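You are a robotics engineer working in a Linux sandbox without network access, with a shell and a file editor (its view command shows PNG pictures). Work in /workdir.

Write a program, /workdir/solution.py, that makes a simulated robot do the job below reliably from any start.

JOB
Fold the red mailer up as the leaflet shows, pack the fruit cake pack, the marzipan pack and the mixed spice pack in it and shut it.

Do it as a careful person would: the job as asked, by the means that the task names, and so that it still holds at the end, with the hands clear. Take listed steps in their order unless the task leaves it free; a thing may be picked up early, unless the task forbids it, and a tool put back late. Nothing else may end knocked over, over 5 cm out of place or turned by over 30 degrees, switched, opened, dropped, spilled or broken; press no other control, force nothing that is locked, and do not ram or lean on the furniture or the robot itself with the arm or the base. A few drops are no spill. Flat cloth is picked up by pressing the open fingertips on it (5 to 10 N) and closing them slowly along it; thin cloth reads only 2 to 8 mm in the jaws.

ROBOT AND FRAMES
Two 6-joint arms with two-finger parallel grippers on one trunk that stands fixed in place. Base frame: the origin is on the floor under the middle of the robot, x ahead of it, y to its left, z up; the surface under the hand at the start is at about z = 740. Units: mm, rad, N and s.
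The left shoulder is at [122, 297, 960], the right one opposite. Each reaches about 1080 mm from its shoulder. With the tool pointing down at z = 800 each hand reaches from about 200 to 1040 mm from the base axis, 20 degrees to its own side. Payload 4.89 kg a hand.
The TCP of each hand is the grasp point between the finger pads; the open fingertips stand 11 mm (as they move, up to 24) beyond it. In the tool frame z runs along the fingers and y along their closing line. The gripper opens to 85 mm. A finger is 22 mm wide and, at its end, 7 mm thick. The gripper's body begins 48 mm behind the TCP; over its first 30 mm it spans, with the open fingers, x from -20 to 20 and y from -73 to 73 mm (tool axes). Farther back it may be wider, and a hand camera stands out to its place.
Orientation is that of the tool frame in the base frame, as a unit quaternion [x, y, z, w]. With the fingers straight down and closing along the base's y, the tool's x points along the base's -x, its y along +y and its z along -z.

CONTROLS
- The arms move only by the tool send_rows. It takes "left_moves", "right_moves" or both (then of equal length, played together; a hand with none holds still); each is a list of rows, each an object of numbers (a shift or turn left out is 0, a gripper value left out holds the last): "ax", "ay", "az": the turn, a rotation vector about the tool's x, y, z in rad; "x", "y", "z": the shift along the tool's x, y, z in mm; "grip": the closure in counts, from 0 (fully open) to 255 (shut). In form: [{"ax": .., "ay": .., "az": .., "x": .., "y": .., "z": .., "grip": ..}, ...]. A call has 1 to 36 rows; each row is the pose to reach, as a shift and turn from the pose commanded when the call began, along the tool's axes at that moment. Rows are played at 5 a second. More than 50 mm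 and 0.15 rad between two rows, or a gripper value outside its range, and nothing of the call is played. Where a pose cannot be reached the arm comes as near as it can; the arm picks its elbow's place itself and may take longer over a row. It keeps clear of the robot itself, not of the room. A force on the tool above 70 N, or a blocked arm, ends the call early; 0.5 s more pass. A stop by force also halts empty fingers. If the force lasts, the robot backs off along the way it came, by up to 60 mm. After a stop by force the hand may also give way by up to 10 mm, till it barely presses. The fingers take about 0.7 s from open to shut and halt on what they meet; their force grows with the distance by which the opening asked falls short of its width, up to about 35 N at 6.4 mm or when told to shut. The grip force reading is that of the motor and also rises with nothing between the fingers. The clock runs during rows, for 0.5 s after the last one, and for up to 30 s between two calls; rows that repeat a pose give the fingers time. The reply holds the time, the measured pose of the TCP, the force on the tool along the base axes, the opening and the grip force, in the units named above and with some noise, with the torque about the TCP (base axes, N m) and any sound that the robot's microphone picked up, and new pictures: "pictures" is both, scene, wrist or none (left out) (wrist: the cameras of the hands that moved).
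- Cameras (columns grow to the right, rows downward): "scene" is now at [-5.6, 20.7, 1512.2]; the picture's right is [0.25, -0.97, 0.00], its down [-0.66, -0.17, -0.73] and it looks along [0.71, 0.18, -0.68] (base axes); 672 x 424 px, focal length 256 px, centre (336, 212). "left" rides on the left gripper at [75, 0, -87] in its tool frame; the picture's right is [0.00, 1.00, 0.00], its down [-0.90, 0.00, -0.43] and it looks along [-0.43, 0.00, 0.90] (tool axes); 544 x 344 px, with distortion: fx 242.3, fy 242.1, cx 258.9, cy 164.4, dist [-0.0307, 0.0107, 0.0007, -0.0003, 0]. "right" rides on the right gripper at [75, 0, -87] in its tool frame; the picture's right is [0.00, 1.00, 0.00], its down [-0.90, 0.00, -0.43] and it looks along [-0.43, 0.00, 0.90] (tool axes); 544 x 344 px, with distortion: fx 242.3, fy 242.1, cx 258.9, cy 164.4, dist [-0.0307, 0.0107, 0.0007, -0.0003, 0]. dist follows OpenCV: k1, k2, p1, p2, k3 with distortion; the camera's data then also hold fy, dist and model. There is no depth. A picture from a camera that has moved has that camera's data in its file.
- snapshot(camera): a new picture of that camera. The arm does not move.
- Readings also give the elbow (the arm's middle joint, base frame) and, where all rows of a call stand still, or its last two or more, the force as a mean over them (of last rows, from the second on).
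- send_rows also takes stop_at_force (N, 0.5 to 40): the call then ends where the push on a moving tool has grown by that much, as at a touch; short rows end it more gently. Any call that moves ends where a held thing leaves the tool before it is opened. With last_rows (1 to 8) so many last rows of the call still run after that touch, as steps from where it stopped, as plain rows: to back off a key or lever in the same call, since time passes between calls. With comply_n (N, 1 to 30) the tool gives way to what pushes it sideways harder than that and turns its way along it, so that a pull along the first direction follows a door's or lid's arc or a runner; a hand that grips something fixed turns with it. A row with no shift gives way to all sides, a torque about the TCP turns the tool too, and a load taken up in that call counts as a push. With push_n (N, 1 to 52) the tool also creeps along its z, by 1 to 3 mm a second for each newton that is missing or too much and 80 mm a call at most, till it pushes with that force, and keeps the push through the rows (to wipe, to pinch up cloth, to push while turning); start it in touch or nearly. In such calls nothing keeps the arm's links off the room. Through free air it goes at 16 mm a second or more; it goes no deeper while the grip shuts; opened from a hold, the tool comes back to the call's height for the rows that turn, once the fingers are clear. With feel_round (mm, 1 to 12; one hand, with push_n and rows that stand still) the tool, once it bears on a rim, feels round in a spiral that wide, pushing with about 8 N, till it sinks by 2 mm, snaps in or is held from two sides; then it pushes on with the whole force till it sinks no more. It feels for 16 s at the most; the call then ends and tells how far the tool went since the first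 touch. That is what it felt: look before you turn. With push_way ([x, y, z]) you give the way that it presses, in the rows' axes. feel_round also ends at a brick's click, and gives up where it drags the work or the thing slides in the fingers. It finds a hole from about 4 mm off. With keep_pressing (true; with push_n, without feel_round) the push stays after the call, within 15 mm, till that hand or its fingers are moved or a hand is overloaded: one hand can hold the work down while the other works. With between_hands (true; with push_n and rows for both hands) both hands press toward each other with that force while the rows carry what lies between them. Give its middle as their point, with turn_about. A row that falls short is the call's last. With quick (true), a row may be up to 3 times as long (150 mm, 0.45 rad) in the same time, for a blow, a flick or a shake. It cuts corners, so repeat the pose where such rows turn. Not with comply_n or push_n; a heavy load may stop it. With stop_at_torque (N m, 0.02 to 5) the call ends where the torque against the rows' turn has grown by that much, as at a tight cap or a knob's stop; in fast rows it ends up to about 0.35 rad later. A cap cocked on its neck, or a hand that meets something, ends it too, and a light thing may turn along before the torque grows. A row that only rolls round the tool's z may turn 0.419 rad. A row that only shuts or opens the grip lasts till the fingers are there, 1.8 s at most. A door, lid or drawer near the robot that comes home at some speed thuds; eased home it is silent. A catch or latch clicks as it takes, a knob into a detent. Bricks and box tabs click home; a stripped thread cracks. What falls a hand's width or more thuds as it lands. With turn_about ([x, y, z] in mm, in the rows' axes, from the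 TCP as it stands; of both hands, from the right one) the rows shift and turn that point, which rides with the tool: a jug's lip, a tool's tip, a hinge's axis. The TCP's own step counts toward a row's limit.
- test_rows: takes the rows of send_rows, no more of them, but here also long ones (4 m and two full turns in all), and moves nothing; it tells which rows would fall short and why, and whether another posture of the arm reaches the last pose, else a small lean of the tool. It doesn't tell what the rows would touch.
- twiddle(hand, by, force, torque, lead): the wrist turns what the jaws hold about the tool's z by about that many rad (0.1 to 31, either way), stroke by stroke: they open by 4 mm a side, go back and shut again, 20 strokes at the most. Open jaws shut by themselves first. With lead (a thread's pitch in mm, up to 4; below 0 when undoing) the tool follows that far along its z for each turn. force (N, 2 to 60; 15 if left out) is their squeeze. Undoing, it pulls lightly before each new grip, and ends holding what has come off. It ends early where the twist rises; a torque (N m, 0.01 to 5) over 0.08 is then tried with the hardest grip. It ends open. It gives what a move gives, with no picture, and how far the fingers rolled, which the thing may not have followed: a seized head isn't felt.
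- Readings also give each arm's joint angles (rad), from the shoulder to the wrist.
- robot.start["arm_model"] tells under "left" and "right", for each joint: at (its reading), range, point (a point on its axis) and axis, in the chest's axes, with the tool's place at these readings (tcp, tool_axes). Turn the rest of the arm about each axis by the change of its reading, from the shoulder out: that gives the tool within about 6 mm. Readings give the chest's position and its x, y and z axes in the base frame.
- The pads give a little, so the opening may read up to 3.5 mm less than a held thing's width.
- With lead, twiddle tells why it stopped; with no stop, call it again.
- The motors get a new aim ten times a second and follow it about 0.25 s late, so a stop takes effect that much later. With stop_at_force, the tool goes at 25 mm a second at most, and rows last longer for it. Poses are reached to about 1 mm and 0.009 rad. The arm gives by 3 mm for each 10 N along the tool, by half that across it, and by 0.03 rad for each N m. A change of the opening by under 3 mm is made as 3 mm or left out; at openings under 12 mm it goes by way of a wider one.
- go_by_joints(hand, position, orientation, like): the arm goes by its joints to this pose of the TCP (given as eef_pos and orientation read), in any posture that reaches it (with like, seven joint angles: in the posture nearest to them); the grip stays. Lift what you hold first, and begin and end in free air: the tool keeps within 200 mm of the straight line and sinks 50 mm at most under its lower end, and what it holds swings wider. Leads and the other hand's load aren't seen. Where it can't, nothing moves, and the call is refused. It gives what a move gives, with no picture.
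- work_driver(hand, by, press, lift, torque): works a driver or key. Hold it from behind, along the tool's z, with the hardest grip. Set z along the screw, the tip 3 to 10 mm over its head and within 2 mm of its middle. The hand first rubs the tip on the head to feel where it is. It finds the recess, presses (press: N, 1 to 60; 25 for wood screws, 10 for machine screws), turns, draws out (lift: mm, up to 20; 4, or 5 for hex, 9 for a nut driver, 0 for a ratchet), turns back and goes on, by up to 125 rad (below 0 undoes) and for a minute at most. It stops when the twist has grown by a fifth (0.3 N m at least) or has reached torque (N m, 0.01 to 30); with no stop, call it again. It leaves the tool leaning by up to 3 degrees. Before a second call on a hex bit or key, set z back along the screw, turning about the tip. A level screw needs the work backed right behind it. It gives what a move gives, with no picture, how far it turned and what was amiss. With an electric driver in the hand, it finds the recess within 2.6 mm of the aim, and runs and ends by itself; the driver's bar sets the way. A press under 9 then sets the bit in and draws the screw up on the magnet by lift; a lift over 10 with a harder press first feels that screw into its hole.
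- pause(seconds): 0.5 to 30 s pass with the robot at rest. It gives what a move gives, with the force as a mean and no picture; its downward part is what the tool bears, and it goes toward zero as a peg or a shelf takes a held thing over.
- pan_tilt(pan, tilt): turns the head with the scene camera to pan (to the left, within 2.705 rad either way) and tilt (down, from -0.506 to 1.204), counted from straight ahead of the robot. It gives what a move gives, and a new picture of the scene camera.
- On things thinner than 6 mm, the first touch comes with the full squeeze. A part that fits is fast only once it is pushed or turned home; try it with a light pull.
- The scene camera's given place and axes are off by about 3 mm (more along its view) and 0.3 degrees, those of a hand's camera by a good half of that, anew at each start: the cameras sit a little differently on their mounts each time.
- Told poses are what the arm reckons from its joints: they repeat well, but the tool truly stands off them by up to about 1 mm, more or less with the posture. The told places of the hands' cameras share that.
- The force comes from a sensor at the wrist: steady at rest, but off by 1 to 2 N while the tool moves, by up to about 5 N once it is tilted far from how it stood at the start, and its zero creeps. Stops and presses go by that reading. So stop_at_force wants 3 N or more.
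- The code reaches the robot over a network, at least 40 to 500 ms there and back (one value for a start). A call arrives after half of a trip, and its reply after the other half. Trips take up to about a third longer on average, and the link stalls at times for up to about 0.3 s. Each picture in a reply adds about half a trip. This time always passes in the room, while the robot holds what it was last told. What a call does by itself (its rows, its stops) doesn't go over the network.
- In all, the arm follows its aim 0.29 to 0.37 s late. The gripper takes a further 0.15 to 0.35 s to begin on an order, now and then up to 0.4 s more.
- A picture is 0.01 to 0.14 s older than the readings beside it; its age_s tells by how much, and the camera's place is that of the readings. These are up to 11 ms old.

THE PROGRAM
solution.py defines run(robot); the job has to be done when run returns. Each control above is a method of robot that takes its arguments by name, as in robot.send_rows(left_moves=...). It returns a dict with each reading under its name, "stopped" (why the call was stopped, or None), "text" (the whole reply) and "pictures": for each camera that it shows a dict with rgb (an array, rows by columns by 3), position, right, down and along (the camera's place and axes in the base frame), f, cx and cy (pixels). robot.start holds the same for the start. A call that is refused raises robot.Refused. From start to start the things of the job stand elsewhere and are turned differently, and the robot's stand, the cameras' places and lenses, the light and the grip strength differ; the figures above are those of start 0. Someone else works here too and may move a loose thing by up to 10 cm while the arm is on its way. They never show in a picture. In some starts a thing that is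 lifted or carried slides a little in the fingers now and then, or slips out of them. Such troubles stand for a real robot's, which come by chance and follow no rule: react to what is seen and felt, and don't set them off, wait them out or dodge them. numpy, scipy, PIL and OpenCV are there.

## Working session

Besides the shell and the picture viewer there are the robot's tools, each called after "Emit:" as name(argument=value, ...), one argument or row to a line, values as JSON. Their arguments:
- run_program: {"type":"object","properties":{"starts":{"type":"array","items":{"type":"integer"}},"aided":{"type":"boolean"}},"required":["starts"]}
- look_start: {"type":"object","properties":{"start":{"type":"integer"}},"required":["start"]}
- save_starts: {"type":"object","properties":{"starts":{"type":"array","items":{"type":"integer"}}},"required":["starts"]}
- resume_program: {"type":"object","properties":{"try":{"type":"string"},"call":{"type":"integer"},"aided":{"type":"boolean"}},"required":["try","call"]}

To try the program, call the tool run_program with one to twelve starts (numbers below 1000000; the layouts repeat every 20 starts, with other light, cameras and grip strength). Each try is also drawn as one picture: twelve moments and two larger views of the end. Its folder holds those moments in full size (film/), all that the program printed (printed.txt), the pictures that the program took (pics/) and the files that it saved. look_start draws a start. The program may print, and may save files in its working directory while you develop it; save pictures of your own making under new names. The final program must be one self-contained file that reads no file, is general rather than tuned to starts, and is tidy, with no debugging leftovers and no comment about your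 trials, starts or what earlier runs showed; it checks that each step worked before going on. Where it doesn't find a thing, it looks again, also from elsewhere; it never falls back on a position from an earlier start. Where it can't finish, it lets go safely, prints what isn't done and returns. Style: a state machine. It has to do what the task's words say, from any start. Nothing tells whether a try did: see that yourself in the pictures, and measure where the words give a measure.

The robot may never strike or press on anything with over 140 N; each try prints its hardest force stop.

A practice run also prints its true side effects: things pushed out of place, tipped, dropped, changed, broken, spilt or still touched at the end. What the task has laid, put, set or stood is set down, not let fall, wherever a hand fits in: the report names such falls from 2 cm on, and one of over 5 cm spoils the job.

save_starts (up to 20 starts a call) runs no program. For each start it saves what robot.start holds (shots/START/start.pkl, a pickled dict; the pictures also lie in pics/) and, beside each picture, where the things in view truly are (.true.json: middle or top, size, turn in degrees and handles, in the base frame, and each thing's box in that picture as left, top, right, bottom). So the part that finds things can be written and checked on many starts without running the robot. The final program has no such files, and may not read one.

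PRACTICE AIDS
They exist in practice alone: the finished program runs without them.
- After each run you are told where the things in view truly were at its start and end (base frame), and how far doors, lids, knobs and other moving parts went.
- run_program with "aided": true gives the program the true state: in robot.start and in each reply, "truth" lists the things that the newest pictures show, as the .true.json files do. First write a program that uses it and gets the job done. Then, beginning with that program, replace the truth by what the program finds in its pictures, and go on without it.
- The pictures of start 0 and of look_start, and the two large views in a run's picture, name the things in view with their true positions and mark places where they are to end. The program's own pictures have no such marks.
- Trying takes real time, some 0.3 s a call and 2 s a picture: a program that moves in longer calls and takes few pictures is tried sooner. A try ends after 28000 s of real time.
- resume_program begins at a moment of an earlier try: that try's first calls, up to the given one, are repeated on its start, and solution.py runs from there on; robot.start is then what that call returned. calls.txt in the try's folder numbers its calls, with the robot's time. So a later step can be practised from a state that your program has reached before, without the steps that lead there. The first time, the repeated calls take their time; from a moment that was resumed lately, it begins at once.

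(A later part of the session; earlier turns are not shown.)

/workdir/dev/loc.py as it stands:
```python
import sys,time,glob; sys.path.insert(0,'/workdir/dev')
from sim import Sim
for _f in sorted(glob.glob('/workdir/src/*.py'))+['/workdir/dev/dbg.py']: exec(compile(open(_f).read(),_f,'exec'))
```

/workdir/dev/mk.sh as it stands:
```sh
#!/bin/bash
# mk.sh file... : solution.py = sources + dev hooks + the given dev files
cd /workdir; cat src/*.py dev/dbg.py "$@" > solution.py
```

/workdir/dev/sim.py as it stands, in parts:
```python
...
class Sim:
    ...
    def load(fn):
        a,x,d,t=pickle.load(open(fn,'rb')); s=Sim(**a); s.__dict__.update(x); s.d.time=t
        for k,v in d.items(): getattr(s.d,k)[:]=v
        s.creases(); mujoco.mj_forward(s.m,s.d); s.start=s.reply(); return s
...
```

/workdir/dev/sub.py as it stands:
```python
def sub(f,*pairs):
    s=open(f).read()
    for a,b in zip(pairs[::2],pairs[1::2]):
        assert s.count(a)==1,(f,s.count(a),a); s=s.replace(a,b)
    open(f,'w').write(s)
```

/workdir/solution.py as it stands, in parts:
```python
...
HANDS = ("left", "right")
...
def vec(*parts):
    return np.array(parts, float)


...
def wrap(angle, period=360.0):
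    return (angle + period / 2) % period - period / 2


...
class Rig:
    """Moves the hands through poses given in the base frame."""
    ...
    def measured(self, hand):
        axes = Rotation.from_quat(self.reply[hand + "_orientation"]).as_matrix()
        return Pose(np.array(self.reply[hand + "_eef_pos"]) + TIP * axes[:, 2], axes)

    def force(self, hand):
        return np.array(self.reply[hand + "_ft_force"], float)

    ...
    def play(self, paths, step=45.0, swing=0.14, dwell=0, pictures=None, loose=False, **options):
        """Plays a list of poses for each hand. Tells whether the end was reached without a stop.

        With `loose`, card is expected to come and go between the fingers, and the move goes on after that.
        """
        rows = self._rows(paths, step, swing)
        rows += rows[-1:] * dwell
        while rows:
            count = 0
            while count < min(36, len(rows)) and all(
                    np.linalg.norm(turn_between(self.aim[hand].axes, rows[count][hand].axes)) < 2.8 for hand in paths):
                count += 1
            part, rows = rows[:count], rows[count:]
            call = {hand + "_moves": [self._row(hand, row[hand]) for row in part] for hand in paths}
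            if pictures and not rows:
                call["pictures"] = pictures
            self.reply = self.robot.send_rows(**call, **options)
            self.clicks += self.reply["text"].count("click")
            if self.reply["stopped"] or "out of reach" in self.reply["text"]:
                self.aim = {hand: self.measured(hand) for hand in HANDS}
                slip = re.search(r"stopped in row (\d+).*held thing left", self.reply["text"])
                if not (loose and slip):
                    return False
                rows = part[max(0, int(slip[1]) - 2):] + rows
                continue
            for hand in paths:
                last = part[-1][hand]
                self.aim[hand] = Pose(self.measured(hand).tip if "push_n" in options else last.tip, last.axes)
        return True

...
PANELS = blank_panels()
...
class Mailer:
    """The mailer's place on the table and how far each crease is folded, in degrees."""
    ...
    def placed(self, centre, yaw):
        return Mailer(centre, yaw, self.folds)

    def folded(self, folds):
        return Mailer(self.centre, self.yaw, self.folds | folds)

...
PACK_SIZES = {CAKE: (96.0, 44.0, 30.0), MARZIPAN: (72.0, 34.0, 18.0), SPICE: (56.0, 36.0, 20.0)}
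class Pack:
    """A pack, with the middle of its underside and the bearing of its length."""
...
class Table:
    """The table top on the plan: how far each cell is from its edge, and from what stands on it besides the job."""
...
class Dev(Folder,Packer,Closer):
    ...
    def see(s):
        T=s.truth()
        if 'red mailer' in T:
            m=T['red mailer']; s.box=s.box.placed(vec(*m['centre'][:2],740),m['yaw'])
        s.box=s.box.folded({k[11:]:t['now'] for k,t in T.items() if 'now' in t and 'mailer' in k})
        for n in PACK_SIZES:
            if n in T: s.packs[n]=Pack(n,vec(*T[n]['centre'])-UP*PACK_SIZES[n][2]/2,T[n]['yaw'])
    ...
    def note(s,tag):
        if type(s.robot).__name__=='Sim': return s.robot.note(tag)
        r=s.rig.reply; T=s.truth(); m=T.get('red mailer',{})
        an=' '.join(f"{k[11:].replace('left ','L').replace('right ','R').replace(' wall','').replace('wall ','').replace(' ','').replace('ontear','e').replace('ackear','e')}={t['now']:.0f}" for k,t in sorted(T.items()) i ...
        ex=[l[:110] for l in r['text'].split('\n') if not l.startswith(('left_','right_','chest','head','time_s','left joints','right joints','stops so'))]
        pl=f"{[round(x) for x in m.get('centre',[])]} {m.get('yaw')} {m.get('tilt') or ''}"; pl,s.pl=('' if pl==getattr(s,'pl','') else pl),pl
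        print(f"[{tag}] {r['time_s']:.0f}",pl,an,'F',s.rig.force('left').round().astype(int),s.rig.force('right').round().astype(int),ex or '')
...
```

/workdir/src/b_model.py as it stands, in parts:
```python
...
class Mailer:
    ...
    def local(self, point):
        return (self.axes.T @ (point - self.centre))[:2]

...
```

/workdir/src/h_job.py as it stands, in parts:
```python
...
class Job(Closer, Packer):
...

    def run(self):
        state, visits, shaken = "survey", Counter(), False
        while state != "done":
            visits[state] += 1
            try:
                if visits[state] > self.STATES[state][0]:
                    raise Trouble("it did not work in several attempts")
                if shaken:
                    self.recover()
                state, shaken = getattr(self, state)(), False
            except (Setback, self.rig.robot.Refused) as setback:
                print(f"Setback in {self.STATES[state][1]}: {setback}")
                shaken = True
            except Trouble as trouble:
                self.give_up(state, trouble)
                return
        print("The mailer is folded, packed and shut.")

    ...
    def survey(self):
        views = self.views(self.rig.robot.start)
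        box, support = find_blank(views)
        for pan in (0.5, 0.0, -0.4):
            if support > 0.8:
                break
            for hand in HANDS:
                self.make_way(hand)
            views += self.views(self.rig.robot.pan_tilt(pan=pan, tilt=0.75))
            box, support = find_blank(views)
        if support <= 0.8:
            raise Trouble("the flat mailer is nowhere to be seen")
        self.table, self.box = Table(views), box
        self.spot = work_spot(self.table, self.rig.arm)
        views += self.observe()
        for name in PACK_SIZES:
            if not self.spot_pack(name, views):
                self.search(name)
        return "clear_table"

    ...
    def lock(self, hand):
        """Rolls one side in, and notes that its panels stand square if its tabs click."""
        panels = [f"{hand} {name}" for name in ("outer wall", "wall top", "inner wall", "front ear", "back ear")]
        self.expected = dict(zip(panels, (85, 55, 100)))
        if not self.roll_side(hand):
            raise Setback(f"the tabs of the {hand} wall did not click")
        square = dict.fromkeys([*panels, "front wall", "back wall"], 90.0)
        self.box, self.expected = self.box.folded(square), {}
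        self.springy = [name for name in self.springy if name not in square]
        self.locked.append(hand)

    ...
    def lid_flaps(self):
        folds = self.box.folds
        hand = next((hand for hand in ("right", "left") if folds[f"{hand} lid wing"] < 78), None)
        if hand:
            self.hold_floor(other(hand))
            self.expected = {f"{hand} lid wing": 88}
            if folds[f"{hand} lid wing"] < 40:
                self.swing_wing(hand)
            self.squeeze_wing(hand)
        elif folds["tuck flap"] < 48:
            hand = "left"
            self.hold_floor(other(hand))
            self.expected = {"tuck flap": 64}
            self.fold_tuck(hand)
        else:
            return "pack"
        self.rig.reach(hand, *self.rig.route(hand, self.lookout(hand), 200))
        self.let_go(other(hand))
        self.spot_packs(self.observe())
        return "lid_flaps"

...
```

```bash
cd /workdir; cp dev/dbg.py dev/dbg_old.py; sed -i "s#/workdir/dev/dbg.py#/workdir/dev/dbg_old.py#" dev/loc.py
cat > dev/dbg.py <<'EOF'


# ---- development harness ----
import sys, time, pickle, base64, zlib, traceback
np.set_printoptions(precision=1, suppress=True, linewidth=200)
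FALLBACK, MAX_SETBACKS, STOP_AT, SKIP = True, 4, None, ('run', 'play', 'move', 'reach', 'push', 'wait', 'call', 'send_rows', 'pause', '<module>', 'pan_tilt')
def short(k):
    for a, b in (('red mailer ', ''), ('left ', 'L'), ('right ', 'R'), ('wall top', 'top'), (' wall', ''), ('front ear', 'fe'), ('back ear', 'be'), ('lid wing', 'wing'), (' flap', '')): k = k.replace(a, b)
    return k
class Spy:
    def __init__(s, robot, n=0):
        s.robot, s.start, s.Refused, s.n, s.T, s.shown, s.t, s.fresh = robot, robot.start, robot.Refused, n, {}, {}, 0, set()
        s.f = open('trace.txt', 'w'); s.take(robot.start); s.cpu = time.process_time()
    def log(s, *a): print(*a, file=s.f, flush=True)
    def take(s, r):
        out = []; s.fresh = set()
        for t in r.get('truth') or []:
            k = t['name']; s.T[k] = t; s.fresh.add(k)
            if 'now' in t:
                if abs(t['now'] - s.shown.get(k, 0)) > 1.5: s.shown[k] = t['now']; out.append(f"{short(k)}={t['now']:.0f}")
            elif k == 'red mailer' or k in PACK_SIZES:
                v = np.r_[t['centre'], t['yaw'], t['tilt']]
                if np.abs(v - s.shown.get(k, 0)).max() > 1.1: s.shown[k] = v; out.insert(0, f"{k.split()[-2 if k in PACK_SIZES else -1][:4]}({' '.join(f'{x:.0f}' for x in v[:4 + (v[4] > 0)])})")
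        return ' '.join(out)
    def call(s, name, kw):
        f, names = sys._getframe(2), []
        while f and f.f_code.co_name != 'run':
            if f.f_code.co_name not in SKIP and f.f_code.co_name not in names: names.append(f.f_code.co_name)
            f = f.f_back
        cpu = time.process_time() - s.cpu
        try: r = getattr(s.robot, name)(**kw)
        except s.Refused as e: s.log('REFUSED', e); raise
        s.n += 1; s.t = r['time_s']; s.cpu = time.process_time()
        hands = [h for h in HANDS if h + '_moves' in kw]
        opt = ''.join(h[0].upper() for h in hands) + str(len(kw[hands[0] + '_moves'])) if hands else name
        if 'push_n' in kw: opt += f" p{kw['push_n']:.0f}"
        ex = [l[:150] for l in r['text'].split('\n') if l and not l.startswith(('left_', 'right_', 'chest', 'head', 'time_s', 'left joints', 'right joints', 'stops so', 'picture', 'scene', 'left:', 'right:'))]
        F = ' '.join(h[0] + str(np.round(r[h + '_ft_force']).astype(int).tolist()).replace(' ', '') for h in HANDS if np.linalg.norm(r[h + '_ft_force']) > 4.5)
        W = ' '.join(f"w{r[h + '_gripper_width']:.0f} z{Rig.measured(type('X', (), {'reply': r}), h).tip[2] - 740:.0f}" for h in hands[:1])
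        s.log(s.n, f'{s.t:.0f}s', '/'.join(names[:2][::-1]), opt, W, F, s.take(r), f'cpu{cpu:.0f}' if cpu > 3 else '', ex or '')
        return r
    def send_rows(s, **kw): return s.call('send_rows', kw)
    def pause(s, **kw): return s.call('pause', kw)
    def pan_tilt(s, **kw): return s.call('pan_tilt', kw)
    def box(s):
        m = s.T['red mailer']
        return Mailer(vec(*m['centre'][:2], 740), m['yaw'], {k[11:]: t['now'] for k, t in s.T.items() if 'now' in t and 'mailer' in k})
class Abort(Exception): pass
def freeze(job):
    b = job.box
    return dict(table=job.table and vars(job.table), box=b and (b.centre, b.yaw, b.folds), spot=job.spot, packs={k: (p.foot, p.yaw) for k, p in job.packs.items()},
                rest={k: v for k, v in vars(job).items() if k not in ('table', 'box', 'spot', 'packs', 'rig', 'spy', 'held', 'setbacks') and not callable(v)}, T=job.spy.T)
def thaw(job, d):
    job.table = Table.__new__(Table); vars(job.table).update(d['table']); job.box = Mailer(*d['box']); job.spot = d['spot']
    job.packs = {k: Pack(k, *v) for k, v in d['packs'].items()}; vars(job).update(d['rest']); job.spy.T = d['T'] | job.spy.T
class Dev(Job):
    def __init__(s, robot, n=0):
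        s.spy = Spy(robot, n); super().__init__(s.spy); s.setbacks = 0
        for name in s.STATES: setattr(s, name, s.traced(name, getattr(s, name)))
    def traced(s, name, f):
        def call():
            if name == STOP_AT: raise Abort(name)
            s.spy.log(f'== {name} after call {s.spy.n}')
            open(f'state_{s.spy.n}.pkl', 'wb').write(zlib.compress(pickle.dumps(freeze(s))))
            try: return f()
            except (Setback, Trouble) as e:
                s.spy.log('!!', name, repr(e)[:200]); s.setbacks += 1
                if s.setbacks > MAX_SETBACKS: raise Abort(repr(e))
                raise
        return call
    def measure(s, views, anywhere=False):
        guess = s.box; exp = dict(s.expected); t0 = time.process_time()
        open(f'fit_{s.spy.n}.pkl', 'wb').write(pickle.dumps((guess.centre, guess.yaw, guess.folds, s.springy, exp, s.spy.T, s.spy.fresh)))
        ok = super().measure(views, anywhere)
        if 'red mailer' not in s.spy.T:
            s.spy.log('   fit', ok, s.box.centre[:2], f'{s.box.yaw:.1f}', {short(k): round(s.box.folds[k]) for k in s.springy}); return ok
        true = s.spy.box(); d = true.local(s.box.centre); a = wrap(s.box.yaw - true.yaw)
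        off = {k: (round(s.box.folds[k]), round(true.folds[k])) for k in PANELS if abs(s.box.folds[k] - true.folds[k]) > 4}
        bad = {k: v[1] for k, v in off.items() if abs(v[0] - v[1]) > 12 and 'red mailer ' + k in s.spy.fresh}
        wrong = not ok or np.linalg.norm(d) > 6 or abs(a) > 3 or bad
        s.spy.log('   fit', ok, d, f'{a:.1f}', {short(k) + '?' * ('red mailer ' + k not in s.spy.fresh): v for k, v in off.items()}, f'{time.process_time() - t0:.1f}s', 'WRONG' if wrong else '')
        if FALLBACK and wrong and (ok or anywhere) and 'red mailer' in s.spy.fresh:
            s.box = s.box.folded(s.expected).placed(true.centre, s.box.yaw - a).folded({k: true.folds[k] for k in PANELS if 'red mailer ' + k in s.spy.fresh})
            s.springy, s.expected = list(dict.fromkeys([*s.springy, *s.expected])), {}
            return True
        return ok
    def report(s, tag, name, pack):
        t = s.spy.T.get(name)
        s.spy.log('  ', tag, name.split()[-2], None if pack is None else (pack.foot[:2] - t['centre'][:2], round(wrap(pack.yaw - t['yaw'], 180), 1)) if t else (pack.foot[:2], round(pack.yaw)),
                  s.box.local(pack.foot) if pack is not None and tag == 'inside' else '')
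    def spot_pack(s, name, views, near=None):
        ok = super().spot_pack(name, views, near); s.report('pack', name, s.packs[name] if ok else None); return ok
    def inside(s, name, views):
        pack = super().inside(name, views); s.report('inside', name, pack); return pack
def run(robot):
    job = Dev(robot, RESUME[0] if 'RESUME' in globals() else 0)
    try:
        if 'RESUME' in globals():
            thaw(job, pickle.loads(zlib.decompress(base64.b64decode(RESUME[2])))); job.run(RESUME[1])
        else: job.run()
    except Abort as e: print('abort', e)
    except Exception: print(traceback.format_exc()[-900:]); job.spy.log(traceback.format_exc())
    print('calls', job.spy.n, 'time', job.spy.t)
EOF
cat > dev/res.sh <<'EOF'
#!/bin/bash
# res.sh RUN CALL STATE [extra.py] : solution.py that resumes
cd /workdir; cat src/*.py dev/dbg.py $4 > solution.py
echo "RESUME = ($2, '$3', '$(base64 -w0 runs/$1/state_$2.pkl)')" >> solution.py
EOF
chmod +x dev/res.sh
python3 - <<'EOF'
import sys; sys.path.insert(0,'/workdir/dev')
from sub import sub
sub('/workdir/src/h_job.py','''    def run(self):
        state, visits, shaken = "survey", Counter(), False
''','''    def run(self, state="survey"):
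        visits, shaken = Counter(), False
''')
EOF
cat > /tmp/t_spy.py <<'EOF'
import sys,os,pickle,json
os.makedirs('/tmp/w',exist_ok=True); os.chdir('/tmp/w')
src=open('/workdir/solution.py').read(); g={'__name__':'x'}; exec(compile(src,'sol','exec'),g)
import numpy as np
from scipy.spatial.transform import Rotation
class R:
    class Refused(Exception): pass
    def __init__(s):
        s.start=pickle.load(open('/workdir/shots/9/start.pkl','rb')); s.start['truth']=json.load(open('/workdir/shots/9/pics/000_scene.true.json'))['things']; s.n=0
    def send_rows(s,**kw):
        s.n+=1; r=dict(s.start); r['stopped']=None; r['text']='time_s: 3\nheard: x'; return r
    pause=pan_tilt=send_rows
g['run'](R())
EOF
dev/mk.sh; python3 /tmp/t_spy.py; head -30 /tmp/w/trace.txt | cut -c1-200; ls -la /tmp/w | head
```

```text
Setback in making room round the mailer: the marzipan pack is not in the fingers
Setback in making room round the mailer: the marzipan pack is not in the fingers
Setback in making room round the mailer: the marzipan pack is not in the fingers
Setback in making room round the mailer: the marzipan pack is not in the fingers
abort Setback('the marzipan pack is not in the fingers')
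calls 39 time 0.0
== survey after call 0
1 0s observe/look LR20 w85 z251    ['heard: x']
   fit True [1.6 1.3] -0.4 {} 0.1s 
   pack cake (array([-1.9,  0.3]), np.float64(-0.5)) 
   pack marzipan (array([-0.2, -0.8]), np.float64(1.1)) 
   pack spice (array([-1.4, -2.8]), np.float64(-0.0)) 
== clear_table after call 1
2 0s take/make_way R10 w85 z254    ['heard: x']
3 0s take/look L17 w85 z251    ['heard: x']
   pack marzipan (array([-0.2, -0.8]), np.float64(1.1)) 
4 0s park/take L14 w85 z251    ['heard: x']
5 0s park/take L4 w85 z251    ['heard: x']
6 0s park/take L6 w85 z251    ['heard: x']
7 0s park/take L4 w85 z251    ['heard: x']
!! clear_table Setback('the marzipan pack is not in the fingers')
8 0s observe/look LR27 w85 z251    ['heard: x']
9 0s observe/look LR9 w85 z251    ['heard: x']
   fit True [1.6 1.3] -0.4 {} 0.1s 
   pack cake (array([-1.9,  0.3]), np.float64(-0.6)) 
   pack marzipan (array([-0.2, -0.8]), np.float64(1.1)) 
   pack spice (array([-1.4, -2.8]), np.float64(-0.0)) 
== clear_table after call 9
10 0s take/make_way R10 w85 z254    ['heard: x']
11 0s take/look L17 w85 z251    ['heard: x']
   pack marzipan (array([-0.2, -0.8]), np.float64(1.1)) 
12 0s park/take L14 w85 z251    ['heard: x']
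13 0s park/take L4 w85 z251    ['heard: x']
14 0s park/take L6 w85 z251    ['heard: x']
15 0s park/take L4 w85 z251    ['heard: x']
!! clear_table Setback('the marzipan pack is not in the fingers')
total 996
drwxr-xr-x 2 agent agent   4096 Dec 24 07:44 .
drwxrwxrwt 5 root  root    4096 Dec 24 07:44 ..
-rw-r--r-- 1 agent agent   3351 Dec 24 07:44 fit_1.pkl
-rw-r--r-- 1 agent agent   3351 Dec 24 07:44 fit_17.pkl
-rw-r--r-- 1 agent agent   3351 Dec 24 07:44 fit_25.pkl
-rw-r--r-- 1 agent agent   3351 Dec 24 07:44 fit_33.pkl
-rw-r--r-- 1 agent agent   3351 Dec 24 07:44 fit_9.pkl
-rw-r--r-- 1 agent agent    934 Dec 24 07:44 state_0.pkl
-rw-r--r-- 1 agent agent 194398 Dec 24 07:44 state_1.pkl
```

Emit:
run_program(
  starts=[9,0,3,5,7,12,14,16],
  aided=true,
)

```text
start 9: the program ran to its end; ended at 872 s after 298 calls; force stops 0; side effects: none; picture: runs/049_start9/film.png
truly, at the start (base frame, mm): red mailer middle [774.0, 333.0, 741.0], turned 180.0 degrees; fruit cake pack middle [796.0, 608.0, 755.0], turned 11.0 degrees; red mailer inside top [774.0, 329.0, 743.0], turned 180.0 degrees; marzipan pack middle [631.0, 66.0, 749.0], turned 81.0 degrees; mixed spice pack middle [733.0, 4.0, 750.0], turned 159.0 degrees; red mailer right front ear middle [658.0, 420.0, 741.0], turned to -0.0 degrees (shut 90.0, open 0.0); red mailer right inner wall middle [587.0, 333.0, 741.0], turned to -0.0 degrees (shut 90.0, open 0.0); red mailer right wall top middle [619.0, 333.0, 741.0], turned to -0.0 degrees (shut 90.0, open 0.0); red mailer right lid wing middle [669.0, 157.0, 741.0], turned to 0.0 degrees (shut 90.0, open 0.0); red mailer right outer wall middle [651.0, 333.0, 741.0], turned to -0.0 degrees (shut 90.0, open 0.0); red mailer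 tuck flap middle [772.0, 75.0, 741.0], turned to -0.0 degrees (shut 90.0, open 0.0); red mailer lid middle [773.0, 158.0, 741.0], turned to -0.0 degrees (shut 90.0, open 0.0); red mailer right back ear middle [657.0, 246.0, 741.0], turned to 0.0 degrees (shut 90.0, open 0.0); red mailer front wall middle [774.0, 420.0, 741.0], turned to 0.0 degrees (shut 90.0, open 0.0)
truly, at the end (base frame, mm): red mailer left wall top middle [679.0, 228.0, 799.0], turned to 93.0 degrees (shut 90.0, open 0.0); red mailer right wall top middle [716.0, 51.0, 800.0], turned to 89.7 degrees (shut 90.0, open 0.0); red mailer left outer wall middle [679.0, 231.0, 771.0], turned to 89.5 degrees (shut 90.0, open 0.0); red mailer left lid wing middle [681.0, 220.0, 776.0], turned to 90.4 degrees (shut 90.0, open 0.0); red mailer right outer wall middle [717.0, 48.0, 771.0], turned to 89.5 degrees (shut 90.0, open 0.0); red mailer right lid wing middle [715.0, 59.0, 776.0], turned to 88.9 degrees (shut 90.0, open 0.0); red mailer left inner wall middle [680.0, 224.0, 771.0], turned to 86.3 degrees (shut 90.0, open 0.0); red mailer right inner wall middle [715.0, 55.0, 771.0], turned to 89.6 degrees (shut 90.0, open 0.0); red mailer lid middle [698.0, 140.0, 797.0], turned to 91.5 degrees (shut 90.0, open 0.0); red mailer back wall middle [755.0, 152.0, 771.0], turned to 90.8 degrees (shut 90.0, open 0.0); red mailer front wall middle [640.0, 128.0, 770.0], turned to 89.5 degrees (shut 90.0, open 0.0)
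truly, parts that move: red mailer right front ear turns from 90 (shut) to 0 (open) degrees: -0 at the start, -48.1 to 157.6 on the way, 89.5 at the end; red mailer right inner wall turns from 90 (shut) to 0 (open) degrees: -0 at the start, -0 to 132 on the way, 89.6 at the end; red mailer right wall top turns from 90 (shut) to 0 (open) degrees: -0 at the start, -0.5 to 91.5 on the way, 89.7 at the end; red mailer right lid wing turns from 90 (shut) to 0 (open) degrees: 0 at the start, 0 to 153.2 on the way, 88.9 at the end; red mailer right outer wall turns from 90 (shut) to 0 (open) degrees: -0 at the start, -0.1 to 94.1 on the way, 89.5 at the end; red mailer tuck flap turns from 90 (shut) to 0 (open) degrees: -0 at the start, -0 to 110.2 on the way, 88 at the end; red mailer lid turns from 90 (shut) to 0 (open) degrees: -0 at the start, -52.1 to 91.5 on the way, 91.5 at the end; red mailer right back ear turns from 90 (shut) to 0 (open) degrees: 0 at the start, -10.5 to 158.3 on the way, 89.5 at the end
The mailer is folded, packed and shut.
calls 298 time 871.5

start 0: the program ran to its end; ended at 985 s after 326 calls; force stops 0; side effects: none; picture: runs/049_start0/film.png
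truly, at the start (base frame, mm): red mailer middle [795.0, 277.0, 741.0], turned -21.0 degrees; fruit cake pack middle [1062.0, 586.0, 755.0], turned -169.0 degrees; red mailer inside top [796.0, 281.0, 743.0], turned -21.0 degrees; marzipan pack middle [595.0, 86.0, 749.0], turned -151.0 degrees; mixed spice pack middle [807.0, 27.0, 750.0], turned -136.0 degrees; red mailer left lid wing middle [760.0, 478.0, 741.0], turned to 0.0 degrees (shut 90.0, open 0.0); red mailer left back ear middle [717.0, 400.0, 741.0], turned to 0.0 degrees (shut 90.0, open 0.0); red mailer left inner wall middle [620.0, 344.0, 741.0], turned to -0.0 degrees (shut 90.0, open 0.0); red mailer left wall top middle [650.0, 332.0, 741.0], turned to -0.0 degrees (shut 90.0, open 0.0); red mailer left outer wall middle [680.0, 321.0, 741.0], turned to -0.0 degrees (shut 90.0, open 0.0); red mailer lid middle [857.0, 440.0, 741.0], turned to -0.0 degrees (shut 90.0, open 0.0); red mailer back wall middle [826.0, 360.0, 741.0], turned to -0.0 degrees (shut 90.0, open 0.0); red mailer tuck flap middle [886.0, 518.0, 741.0], turned to -0.0 degrees (shut 90.0, open 0.0); red mailer left front ear middle [655.0, 237.0, 741.0], turned to -0.0 degrees (shut 90.0, open 0.0)
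truly, at the end (base frame, mm): red mailer middle [651.0, 180.0, 741.0], turned -79.0 degrees; red mailer inside top [655.0, 181.0, 743.0], turned -79.0 degrees; marzipan pack middle [440.0, -131.0, 749.0], turned 125.0 degrees; mixed spice pack middle [656.0, 119.0, 753.0], turned 9.0 degrees; red mailer tuck flap middle [738.0, 197.0, 925.0], turned to 60.2 degrees (shut 90.0, open 0.0); red mailer lid middle [731.0, 196.0, 852.0], turned to -22.7 degrees (shut 90.0, open 0.0); red mailer right lid wing middle [728.0, 111.0, 862.0], turned to 87.8 degrees (shut 90.0, open 0.0); red mailer left lid wing middle [697.0, 274.0, 862.0], turned to 88.0 degrees (shut 90.0, open 0.0); red mailer front wall middle [593.0, 169.0, 770.0], turned to 90.4 degrees (shut 90.0, open 0.0); red mailer right wall top middle [668.0, 92.0, 799.0], turned to 91.5 degrees (shut 90.0, open 0.0); red mailer left wall top middle [634.0, 269.0, 800.0], turned to 85.8 degrees (shut 90.0, open 0.0); red mailer right inner wall middle [668.0, 96.0, 771.0], turned to 87.8 degrees (shut 90.0, open 0.0); red mailer left front ear middle [602.0, 263.0, 769.0], turned to 89.5 degrees (shut 90.0, open 0.0); red mailer left inner wall middle [635.0, 265.0, 771.0], turned to 93.4 degrees (shut 90.0, open 0.0); red mailer right outer wall middle [669.0, 89.0, 771.0], turned to 89.5 degrees (shut 90.0, open 0.0); red mailer back wall middle [709.0, 192.0, 771.0], turned to 89.8 degrees (shut 90.0, open 0.0)
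truly, parts that move: red mailer left lid wing turns from 90 (shut) to 0 (open) degrees: 0 at the start, -0.1 to 152.1 on the way, 88 at the end; red mailer left back ear turns from 90 (shut) to 0 (open) degrees: 0 at the start, -11.6 to 161.6 on the way, 89.5 at the end; red mailer left inner wall turns from 90 (shut) to 0 (open) degrees: -0 at the start, -0 to 129.5 on the way, 93.4 at the end; red mailer left wall top turns from 90 (shut) to 0 (open) degrees: -0 at the start, -0 to 87.5 on the way, 85.8 at the end; red mailer left outer wall turns from 90 (shut) to 0 (open) degrees: -0 at the start, -0 to 98.5 on the way, 89.5 at the end; red mailer lid turns from 90 (shut) to 0 (open) degrees: -0 at the start, -52.4 to 2.2 on the way, -22.7 at the end; red mailer back wall turns from 90 (shut) to 0 (open) degrees: -0 at the start, -0 to 140.3 on the way, 89.8 at the end; red mailer tuck flap turns from 90 (shut) to 0 (open) degrees: -0 at the start, -0 to 110 on the way, 60.2 at the end
Setback in making room round the mailer: the marzipan pack is not in the fingers
Setback in making room round the mailer: stopped in row 7 (left hand): the held thing left the tool; the commanded pose is now the measured one
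Setback in packing: the mixed spice pack is not in the mailer
Setback in packing: the mixed spice pack is not in the mailer
abort Setback('the mixed spice pack is not in the mailer')
calls 326 time 984.7

start 3: the program ran to its end; ended at 975 s after 326 calls; force stops 1, the hardest at 70 N; side effects: none; picture: runs/049_start3/film.png
truly, at the start (base frame, mm): red mailer middle [741.0, 312.0, 741.0], turned -70.0 degrees; fruit cake pack middle [850.0, 771.0, 755.0], turned -26.0 degrees; red mailer inside top [745.0, 313.0, 743.0], turned -70.0 degrees; marzipan pack middle [705.0, -71.0, 749.0], turned -158.0 degrees; mixed spice pack middle [764.0, 38.0, 750.0], turned -70.0 degrees; red mailer left front ear middle [620.0, 391.0, 741.0], turned to -0.0 degrees (shut 90.0, open 0.0); red mailer right front ear middle [699.0, 173.0, 741.0], turned to -0.0 degrees (shut 90.0, open 0.0); red mailer right inner wall middle [805.0, 136.0, 741.0], turned to 0.0 degrees (shut 90.0, open 0.0); red mailer left inner wall middle [678.0, 487.0, 741.0], turned to 0.0 degrees (shut 90.0, open 0.0); red mailer right wall top middle [794.0, 166.0, 741.0], turned to 0.0 degrees (shut 90.0, open 0.0); red mailer left wall top middle [688.0, 457.0, 741.0], turned to 0.0 degrees (shut 90.0, open 0.0); red mailer right outer wall middle [783.0, 197.0, 741.0], turned to -0.0 degrees (shut 90.0, open 0.0); red mailer left outer wall middle [699.0, 427.0, 741.0], turned to -0.0 degrees (shut 90.0, open 0.0); red mailer front wall middle [659.0, 282.0, 741.0], turned to 0.0 degrees (shut 90.0, open 0.0)
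truly, at the end (base frame, mm): red mailer left wall top middle [659.0, 235.0, 799.0], turned to 92.4 degrees (shut 90.0, open 0.0); red mailer right wall top middle [694.0, 58.0, 799.0], turned to 92.3 degrees (shut 90.0, open 0.0); red mailer left outer wall middle [658.0, 239.0, 771.0], turned to 89.5 degrees (shut 90.0, open 0.0); red mailer left lid wing middle [661.0, 228.0, 776.0], turned to 89.1 degrees (shut 90.0, open 0.0); red mailer left inner wall middle [660.0, 232.0, 771.0], turned to 86.9 degrees (shut 90.0, open 0.0); red mailer right outer wall middle [695.0, 55.0, 771.0], turned to 89.5 degrees (shut 90.0, open 0.0); red mailer right lid wing middle [693.0, 66.0, 776.0], turned to 88.9 degrees (shut 90.0, open 0.0); red mailer right inner wall middle [694.0, 62.0, 771.0], turned to 87.0 degrees (shut 90.0, open 0.0); red mailer lid middle [677.0, 147.0, 797.0], turned to 91.5 degrees (shut 90.0, open 0.0); red mailer back wall middle [734.0, 158.0, 771.0], turned to 90.8 degrees (shut 90.0, open 0.0); red mailer front wall middle [619.0, 135.0, 770.0], turned to 89.5 degrees (shut 90.0, open 0.0)
truly, parts that move: red mailer left front ear turns from 90 (shut) to 0 (open) degrees: -0 at the start, -28 to 165.1 on the way, 89.5 at the end; red mailer right front ear turns from 90 (shut) to 0 (open) degrees: -0 at the start, -28 to 157.6 on the way, 89.5 at the end; red mailer right inner wall turns from 90 (shut) to 0 (open) degrees: 0 at the start, 0 to 130.2 on the way, 87 at the end; red mailer left inner wall turns from 90 (shut) to 0 (open) degrees: 0 at the start, 0 to 129.9 on the way, 86.9 at the end; red mailer right wall top turns from 90 (shut) to 0 (open) degrees: 0 at the start, -0.1 to 94.5 on the way, 92.3 at the end; red mailer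 left wall top turns from 90 (shut) to 0 (open) degrees: 0 at the start, -0.1 to 94.3 on the way, 92.4 at the end; red mailer right outer wall turns from 90 (shut) to 0 (open) degrees: -0 at the start, -0.1 to 95.8 on the way, 89.5 at the end; red mailer left outer wall turns from 90 (shut) to 0 (open) degrees: -0 at the start, -0.1 to 98.2 on the way, 89.5 at the end
Setback in folding the front wall: stopped in row 3 (right hand): the force on the tool passed its limit at 70 N (the readings are from after the stop); the commanded pose is now the measured one
The mailer is folded, packed and shut.
calls 326 time 974.8

start 5: the program ran to its end; ended at 875 s after 300 calls; force stops 0; side effects: none; picture: runs/049_start5/film.png
truly, at the start (base frame, mm): red mailer middle [778.0, 294.0, 741.0], turned -119.0 degrees; fruit cake pack middle [725.0, 669.0, 755.0], turned -52.0 degrees; red mailer inside top [782.0, 292.0, 743.0], turned -119.0 degrees; marzipan pack middle [819.0, 70.0, 749.0], turned 72.0 degrees; mixed spice pack middle [782.0, -7.0, 750.0], turned 173.0 degrees; red mailer right inner wall middle [688.0, 131.0, 741.0], turned to 0.0 degrees (shut 90.0, open 0.0); red mailer right wall top middle [703.0, 159.0, 741.0], turned to 0.0 degrees (shut 90.0, open 0.0); red mailer right outer wall middle [719.0, 187.0, 741.0], turned to -0.0 degrees (shut 90.0, open 0.0); red mailer right front ear middle [646.0, 235.0, 741.0], turned to -0.0 degrees (shut 90.0, open 0.0); red mailer right back ear middle [798.0, 151.0, 741.0], turned to 0.0 degrees (shut 90.0, open 0.0); red mailer left front ear middle [759.0, 438.0, 741.0], turned to -0.0 degrees (shut 90.0, open 0.0); red mailer front wall middle [702.0, 337.0, 741.0],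 turned to 0.0 degrees (shut 90.0, open 0.0); red mailer right lid wing middle [882.0, 119.0, 741.0], turned to 0.0 degrees (shut 90.0, open 0.0); red mailer left outer wall middle [838.0, 401.0, 741.0], turned to -0.0 degrees (shut 90.0, open 0.0); red mailer left wall top middle [853.0, 430.0, 741.0], turned to 0.0 degrees (shut 90.0, open 0.0)
truly, at the end (base frame, mm): red mailer middle [729.0, 128.0, 741.0], turned -79.0 degrees; fruit cake pack middle [710.0, 147.0, 758.0], turned -79.0 degrees; red mailer inside top [733.0, 129.0, 743.0], turned -79.0 degrees; marzipan pack middle [756.0, 146.0, 752.0], turned 101.0 degrees; mixed spice pack middle [728.0, 70.0, 753.0], turned -169.0 degrees; red mailer left wall top middle [711.0, 216.0, 799.0], turned to 91.5 degrees (shut 90.0, open 0.0); red mailer left lid wing middle [775.0, 221.0, 862.0], turned to 88.0 degrees (shut 90.0, open 0.0); red mailer left outer wall middle [711.0, 220.0, 771.0], turned to 89.5 degrees (shut 90.0, open 0.0); red mailer left inner wall middle [712.0, 213.0, 771.0], turned to 87.8 degrees (shut 90.0, open 0.0); red mailer front wall middle [671.0, 116.0, 770.0], turned to 90.0 degrees (shut 90.0, open 0.0); red mailer tuck flap middle [818.0, 145.0, 923.0], turned to 63.8 degrees (shut 90.0, open 0.0); red mailer lid middle [810.0, 144.0, 852.0], turned to -25.2 degrees (shut 90.0, open 0.0); red mailer back wall middle [786.0, 139.0, 771.0], turned to 90.4 degrees (shut 90.0, open 0.0)
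truly, parts that move: red mailer right inner wall turns from 90 (shut) to 0 (open) degrees: 0 at the start, 0 to 130.2 on the way, 86.9 at the end; red mailer right wall top turns from 90 (shut) to 0 (open) degrees: 0 at the start, 0 to 94.1 on the way, 92.4 at the end; red mailer right outer wall turns from 90 (shut) to 0 (open) degrees: -0 at the start, -0.2 to 96.7 on the way, 89.5 at the end; red mailer right front ear turns from 90 (shut) to 0 (open) degrees: -0 at the start, -27.9 to 157.3 on the way, 89.5 at the end; red mailer right back ear turns from 90 (shut) to 0 (open) degrees: 0 at the start, -11.5 to 155.4 on the way, 89.5 at the end; red mailer left front ear turns from 90 (shut) to 0 (open) degrees: -0 at the start, -27.9 to 162.7 on the way, 89.5 at the end; red mailer front wall turns from 90 (shut) to 0 (open) degrees: 0 at the start, 0 to 146.9 on the way, 90 at the end; red mailer right lid wing turns from 90 (shut) to 0 (open) degrees: 0 at the start, 0 to 152.4 on the way, 88.3 at the end
Setback in packing: stopped in row 3 (left hand): the held thing left the tool; the commanded pose is now the measured one
Setback in packing: the fruit cake pack is not in the mailer
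Stopped because the fruit cake pack cannot be moved to a free place. Not done: packing, shutting the lid.
calls 300 time 875.0

start 7: the program ran to its end; ended at 857 s after 278 calls; force stops 1, the hardest at 70 N; side effects: none; picture: runs/049_start7/film.png
truly, at the start (base frame, mm): red mailer middle [723.0, 275.0, 741.0], turned -156.0 degrees; fruit cake pack middle [933.0, 521.0, 755.0], turned 163.0 degrees; red mailer inside top [725.0, 272.0, 743.0], turned -156.0 degrees; marzipan pack middle [487.0, 111.0, 749.0], turned 3.0 degrees; mixed spice pack middle [635.0, -28.0, 750.0], turned -24.0 degrees; red mailer right lid wing middle [701.0, 73.0, 741.0], turned to 0.0 degrees (shut 90.0, open 0.0); red mailer right back ear middle [653.0, 149.0, 741.0], turned to 0.0 degrees (shut 90.0, open 0.0); red mailer right front ear middle [582.0, 307.0, 741.0], turned to -0.0 degrees (shut 90.0, open 0.0); red mailer right inner wall middle [553.0, 199.0, 741.0], turned to 0.0 degrees (shut 90.0, open 0.0); red mailer right wall top middle [582.0, 212.0, 741.0], turned to 0.0 degrees (shut 90.0, open 0.0); red mailer right outer wall middle [611.0, 225.0, 741.0], turned to -0.0 degrees (shut 90.0, open 0.0); red mailer front wall middle [687.0, 355.0, 741.0], turned to 0.0 degrees (shut 90.0, open 0.0); red mailer tuck flap middle [828.0, 41.0, 741.0], turned to -0.0 degrees (shut 90.0, open 0.0); red mailer lid middle [795.0, 116.0, 741.0], turned to -0.0 degrees (shut 90.0, open 0.0); red mailer back wall middle [759.0, 195.0, 741.0], turned to -0.0 degrees (shut 90.0, open 0.0); red mailer left front ear middle [794.0, 402.0, 741.0], turned to -0.0 degrees (shut 90.0, open 0.0)
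truly, at the end (base frame, mm): red mailer middle [656.0, 172.0, 741.0], turned -79.0 degrees; fruit cake pack middle [933.0, 521.0, 755.0], turned 163.0 degrees; red mailer inside top [660.0, 173.0, 743.0], turned -79.0 degrees; marzipan pack middle [377.0, 18.0, 749.0], turned -52.0 degrees; mixed spice pack middle [649.0, 146.0, 753.0], turned 11.0 degrees; red mailer tuck flap middle [736.0, 187.0, 925.0], turned to 64.0 degrees (shut 90.0, open 0.0); red mailer lid middle [734.0, 187.0, 853.0], turned to -20.7 degrees (shut 90.0, open 0.0); red mailer right lid wing middle [730.0, 102.0, 862.0], turned to 89.1 degrees (shut 90.0, open 0.0); red mailer left lid wing middle [699.0, 264.0, 862.0], turned to 88.9 degrees (shut 90.0, open 0.0); red mailer front wall middle [598.0, 161.0, 770.0], turned to 89.6 degrees (shut 90.0, open 0.0); red mailer right wall top middle [673.0, 84.0, 800.0], turned to 86.7 degrees (shut 90.0, open 0.0); red mailer left wall top middle [639.0, 261.0, 799.0], turned to 92.3 degrees (shut 90.0, open 0.0); red mailer right front ear middle [640.0, 77.0, 769.0], turned to 89.5 degrees (shut 90.0, open 0.0); red mailer left front ear middle [607.0, 255.0, 769.0], turned to 89.5 degrees (shut 90.0, open 0.0); red mailer right inner wall middle [672.0, 87.0, 771.0], turned to 92.6 degrees (shut 90.0, open 0.0); red mailer left inner wall middle [640.0, 257.0, 771.0], turned to 87.0 degrees (shut 90.0, open 0.0)
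truly, parts that move: red mailer right lid wing turns from 90 (shut) to 0 (open) degrees: 0 at the start, 0 to 153.7 on the way, 89.1 at the end; red mailer right back ear turns from 90 (shut) to 0 (open) degrees: 0 at the start, -1.2 to 159.2 on the way, 89.5 at the end; red mailer right front ear turns from 90 (shut) to 0 (open) degrees: -0 at the start, -52.5 to 156.4 on the way, 89.5 at the end; red mailer right inner wall turns from 90 (shut) to 0 (open) degrees: 0 at the start, 0 to 124.5 on the way, 92.6 at the end; red mailer right wall top turns from 90 (shut) to 0 (open) degrees: 0 at the start, 0 to 88.4 on the way, 86.7 at the end; red mailer right outer wall turns from 90 (shut) to 0 (open) degrees: -0 at the start, -0.1 to 97 on the way, 89.5 at the end; red mailer front wall turns from 90 (shut) to 0 (open) degrees: 0 at the start, 0 to 153.2 on the way, 89.6 at the end; red mailer tuck flap turns from 90 (shut) to 0 (open) degrees: -0 at the start, -1.2 to 112.8 on the way, 64 at the end
Setback in folding the back wall: stopped in row 34 (left hand): the force on the tool passed its limit at 70 N (the readings are from after the stop); the commanded pose is now the measured one
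Setback in packing: the mixed spice pack is not in the mailer
Setback in packing: the mixed spice pack is not in the mailer
Setback in packing: the mixed spice pack is not in the mailer
abort Setback('the mixed spice pack is not in the mailer')
calls 278 time 856.3

start 12: the program ran to its end; ended at 1101 s after 344 calls; force stops 0; side effects: none; picture: runs/049_start12/film.png
truly, at the start (base frame, mm): red mailer middle [774.0, 317.0, 741.0], turned -96.0 degrees; fruit cake pack middle [832.0, 610.0, 755.0], turned -155.0 degrees; red mailer inside top [778.0, 316.0, 743.0], turned -96.0 degrees; marzipan pack middle [702.0, -6.0, 749.0], turned 88.0 degrees; mixed spice pack middle [840.0, -66.0, 750.0], turned 47.0 degrees; red mailer right inner wall middle [755.0, 131.0, 741.0], turned to 0.0 degrees (shut 90.0, open 0.0); red mailer right wall top middle [758.0, 163.0, 741.0], turned to 0.0 degrees (shut 90.0, open 0.0); red mailer right front ear middle [676.0, 210.0, 741.0], turned to -0.0 degrees (shut 90.0, open 0.0); red mailer right outer wall middle [762.0, 195.0, 741.0], turned to -0.0 degrees (shut 90.0, open 0.0); red mailer left front ear middle [700.0, 441.0, 741.0], turned to -0.0 degrees (shut 90.0, open 0.0); red mailer right back ear middle [849.0, 193.0, 741.0], turned to 0.0 degrees (shut 90.0, open 0.0); red mailer front wall middle [687.0, 326.0, 741.0], turned to 0.0 degrees (shut 90.0, open 0.0)
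truly, at the end (base frame, mm): red mailer left wall top middle [667.0, 223.0, 799.0], turned to 91.7 degrees (shut 90.0, open 0.0); red mailer right wall top middle [700.0, 46.0, 799.0], turned to 92.4 degrees (shut 90.0, open 0.0); red mailer left outer wall middle [667.0, 227.0, 771.0], turned to 89.5 degrees (shut 90.0, open 0.0); red mailer left lid wing middle [669.0, 216.0, 776.0], turned to 88.9 degrees (shut 90.0, open 0.0); red mailer right outer wall middle [701.0, 43.0, 771.0], turned to 89.5 degrees (shut 90.0, open 0.0); red mailer left inner wall middle [668.0, 220.0, 771.0], turned to 87.5 degrees (shut 90.0, open 0.0); red mailer right lid wing middle [699.0, 54.0, 776.0], turned to 89.9 degrees (shut 90.0, open 0.0); red mailer right inner wall middle [699.0, 50.0, 771.0], turned to 86.9 degrees (shut 90.0, open 0.0); red mailer lid middle [684.0, 135.0, 797.0], turned to 91.5 degrees (shut 90.0, open 0.0); red mailer front wall middle [625.0, 124.0, 770.0], turned to 89.5 degrees (shut 90.0, open 0.0); red mailer back wall middle [741.0, 145.0, 771.0], turned to 90.8 degrees (shut 90.0, open 0.0)
truly, parts that move: red mailer right inner wall turns from 90 (shut) to 0 (open) degrees: 0 at the start, 0 to 132.1 on the way, 86.9 at the end; red mailer right wall top turns from 90 (shut) to 0 (open) degrees: 0 at the start, -0.5 to 94.4 on the way, 92.4 at the end; red mailer right front ear turns from 90 (shut) to 0 (open) degrees: -0 at the start, -26.3 to 156.2 on the way, 89.5 at the end; red mailer right outer wall turns from 90 (shut) to 0 (open) degrees: -0 at the start, -0.1 to 94.6 on the way, 89.5 at the end; red mailer left front ear turns from 90 (shut) to 0 (open) degrees: -0 at the start, -26.3 to 162.4 on the way, 89.5 at the end;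 red mailer right back ear turns from 90 (shut) to 0 (open) degrees: 0 at the start, -10.3 to 157.3 on the way, 89.5 at the end; red mailer front wall turns from 90 (shut) to 0 (open) degrees: 0 at the start, 0 to 145.8 on the way, 89.5 at the end; red mailer left inner wall turns from 90 (shut) to 0 (open) degrees: 0 at the start, 0 to 130.3 on the way, 87.5 at the end
Setback in packing: the mixed spice pack is not in the fingers
The mailer is folded, packed and shut.
calls 344 time 1100.6

start 14: the program ran to its end; ended at 1004 s after 305 calls; force stops 0; side effects: none; picture: runs/049_start14/film.png
truly, at the start (base frame, mm): red mailer middle [819.0, 316.0, 741.0], turned -151.0 degrees; fruit cake pack middle [909.0, 534.0, 755.0], turned -121.0 degrees; red mailer inside top [821.0, 312.0, 743.0], turned -151.0 degrees; marzipan pack middle [589.0, 142.0, 749.0], turned 91.0 degrees; mixed spice pack middle [695.0, 70.0, 750.0], turned -174.0 degrees; red mailer right front ear middle [676.0, 336.0, 741.0], turned to -0.0 degrees (shut 90.0, open 0.0); red mailer right inner wall middle [655.0, 226.0, 741.0], turned to 0.0 degrees (shut 90.0, open 0.0); red mailer right wall top middle [683.0, 241.0, 741.0], turned to 0.0 degrees (shut 90.0, open 0.0); red mailer right outer wall middle [712.0, 257.0, 741.0], turned to -0.0 degrees (shut 90.0, open 0.0); red mailer front wall middle [777.0, 393.0, 741.0], turned to 0.0 degrees (shut 90.0, open 0.0); red mailer right lid wing middle [812.0, 112.0, 741.0], turned to 0.0 degrees (shut 90.0, open 0.0); red mailer right back ear middle [759.0, 184.0, 741.0], turned to 0.0 degrees (shut 90.0, open 0.0)
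truly, at the end (base frame, mm): red mailer middle [664.0, 167.0, 741.0], turned -79.0 degrees; fruit cake pack middle [378.0, -4.0, 755.0], turned 127.0 degrees; red mailer inside top [668.0, 168.0, 743.0], turned -79.0 degrees; marzipan pack middle [427.0, -118.0, 749.0], turned 124.0 degrees; mixed spice pack middle [661.0, 109.0, 753.0], turned -170.0 degrees; red mailer left lid wing middle [715.0, 259.0, 861.0], turned to 92.0 degrees (shut 90.0, open 0.0); red mailer left wall top middle [647.0, 256.0, 800.0], turned to 89.4 degrees (shut 90.0, open 0.0); red mailer tuck flap middle [758.0, 185.0, 922.0], turned to 64.7 degrees (shut 90.0, open 0.0); red mailer left outer wall middle [646.0, 259.0, 771.0], turned to 89.5 degrees (shut 90.0, open 0.0); red mailer left inner wall middle [648.0, 252.0, 771.0], turned to 89.9 degrees (shut 90.0, open 0.0)
truly, parts that move: red mailer right front ear turns from 90 (shut) to 0 (open) degrees: -0 at the start, -48.7 to 157.6 on the way, 89.5 at the end; red mailer right inner wall turns from 90 (shut) to 0 (open) degrees: 0 at the start, 0 to 129.5 on the way, 88.4 at the end; red mailer right wall top turns from 90 (shut) to 0 (open) degrees: 0 at the start, 0 to 92.5 on the way, 90.8 at the end; red mailer right outer wall turns from 90 (shut) to 0 (open) degrees: -0 at the start, -0.1 to 95.3 on the way, 89.5 at the end; red mailer front wall turns from 90 (shut) to 0 (open) degrees: 0 at the start, 0 to 152.1 on the way, 90.4 at the end; red mailer right lid wing turns from 90 (shut) to 0 (open) degrees: 0 at the start, 0 to 153.2 on the way, 89.1 at the end; red mailer right back ear turns from 90 (shut) to 0 (open) degrees: 0 at the start, -8.4 to 156.3 on the way, 89.5 at the end; red mailer lid turns from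 90 (shut) to 0 (open) degrees: -0 at the start, -51.1 to 2.1 on the way, -26.6 at the end
Setback in making room round the mailer: stopped in row 7 (left hand): the held thing left the tool; the commanded pose is now the measured one
Setback in packing: the marzipan pack was not where it had been
Setback in packing: the marzipan pack was not where it had been
Setback in packing: the marzipan pack was not where it had been
abort Setback('the marzipan pack was not where it had been')
calls 305 time 1003.5

start 16: the program ran to its end; ended at 1063 s after 318 calls; force stops 0; side effects: none; picture: runs/049_start16/film.png
truly, at the start (base frame, mm): red mailer middle [787.0, 350.0, 741.0], turned -76.0 degrees; fruit cake pack middle [763.0, 731.0, 755.0], turned -132.0 degrees; red mailer inside top [791.0, 351.0, 743.0], turned -76.0 degrees; marzipan pack middle [735.0, -83.0, 749.0], turned -39.0 degrees; mixed spice pack middle [820.0, 69.0, 750.0], turned -29.0 degrees; red mailer left front ear middle [674.0, 442.0, 741.0], turned to -0.0 degrees (shut 90.0, open 0.0); red mailer left inner wall middle [741.0, 531.0, 741.0], turned to 0.0 degrees (shut 90.0, open 0.0); red mailer left wall top middle [749.0, 500.0, 741.0], turned to 0.0 degrees (shut 90.0, open 0.0); red mailer front wall middle [702.0, 329.0, 741.0], turned to 0.0 degrees (shut 90.0, open 0.0); red mailer left outer wall middle [757.0, 469.0, 741.0], turned to -0.0 degrees (shut 90.0, open 0.0); red mailer right front ear middle [731.0, 217.0, 741.0], turned to -0.0 degrees (shut 90.0, open 0.0); red mailer left back ear middle [843.0, 484.0, 741.0], turned to 0.0 degrees (shut 90.0, open 0.0); red mailer right inner wall middle [832.0, 169.0, 741.0], turned to 0.0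 degrees (shut 90.0, open 0.0); red mailer right wall top middle [825.0, 200.0, 741.0], turned to 0.0 degrees (shut 90.0, open 0.0); red mailer right outer wall middle [817.0, 231.0, 741.0], turned to -0.0 degrees (shut 90.0, open 0.0); red mailer back wall middle [872.0, 372.0, 741.0], turned to -0.0 degrees (shut 90.0, open 0.0)
truly, at the end (base frame, mm): red mailer left wall top middle [675.0, 231.0, 800.0], turned to 89.3 degrees (shut 90.0, open 0.0); red mailer right wall top middle [710.0, 54.0, 800.0], turned to 89.3 degrees (shut 90.0, open 0.0); red mailer left outer wall middle [674.0, 235.0, 771.0], turned to 89.5 degrees (shut 90.0, open 0.0); red mailer left lid wing middle [677.0, 224.0, 776.0], turned to 89.0 degrees (shut 90.0, open 0.0); red mailer left inner wall middle [676.0, 228.0, 771.0], turned to 90.0 degrees (shut 90.0, open 0.0); red mailer right outer wall middle [710.0, 51.0, 771.0], turned to 89.5 degrees (shut 90.0, open 0.0); red mailer right lid wing middle [709.0, 62.0, 776.0], turned to 89.6 degrees (shut 90.0, open 0.0); red mailer right inner wall middle [709.0, 58.0, 771.0], turned to 90.0 degrees (shut 90.0, open 0.0); red mailer lid middle [693.0, 143.0, 797.0], turned to 91.5 degrees (shut 90.0, open 0.0); red mailer back wall middle [750.0, 154.0, 771.0], turned to 90.8 degrees (shut 90.0, open 0.0); red mailer front wall middle [634.0, 131.0, 770.0], turned to 89.6 degrees (shut 90.0, open 0.0)
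truly, parts that move: red mailer left front ear turns from 90 (shut) to 0 (open) degrees: -0 at the start, -39.2 to 164 on the way, 89.5 at the end; red mailer left inner wall turns from 90 (shut) to 0 (open) degrees: 0 at the start, 0 to 131.1 on the way, 90 at the end; red mailer left wall top turns from 90 (shut) to 0 (open) degrees: 0 at the start, -0.1 to 91.2 on the way, 89.3 at the end; red mailer front wall turns from 90 (shut) to 0 (open) degrees: 0 at the start, 0 to 149.6 on the way, 89.6 at the end; red mailer left outer wall turns from 90 (shut) to 0 (open) degrees: -0 at the start, -0.1 to 98.5 on the way, 89.5 at the end; red mailer right front ear turns from 90 (shut) to 0 (open) degrees: -0 at the start, -39.2 to 157.4 on the way, 89.5 at the end; red mailer left back ear turns from 90 (shut) to 0 (open) degrees: 0 at the start, -10.6 to 159.1 on the way, 89.5 at the end; red mailer right inner wall turns from 90 (shut) to 0 (open) degrees: 0 at the start, 0 to 130.7 on the way, 90 at the end
The mailer is folded, packed and shut.
calls 318 time 1062.3
```

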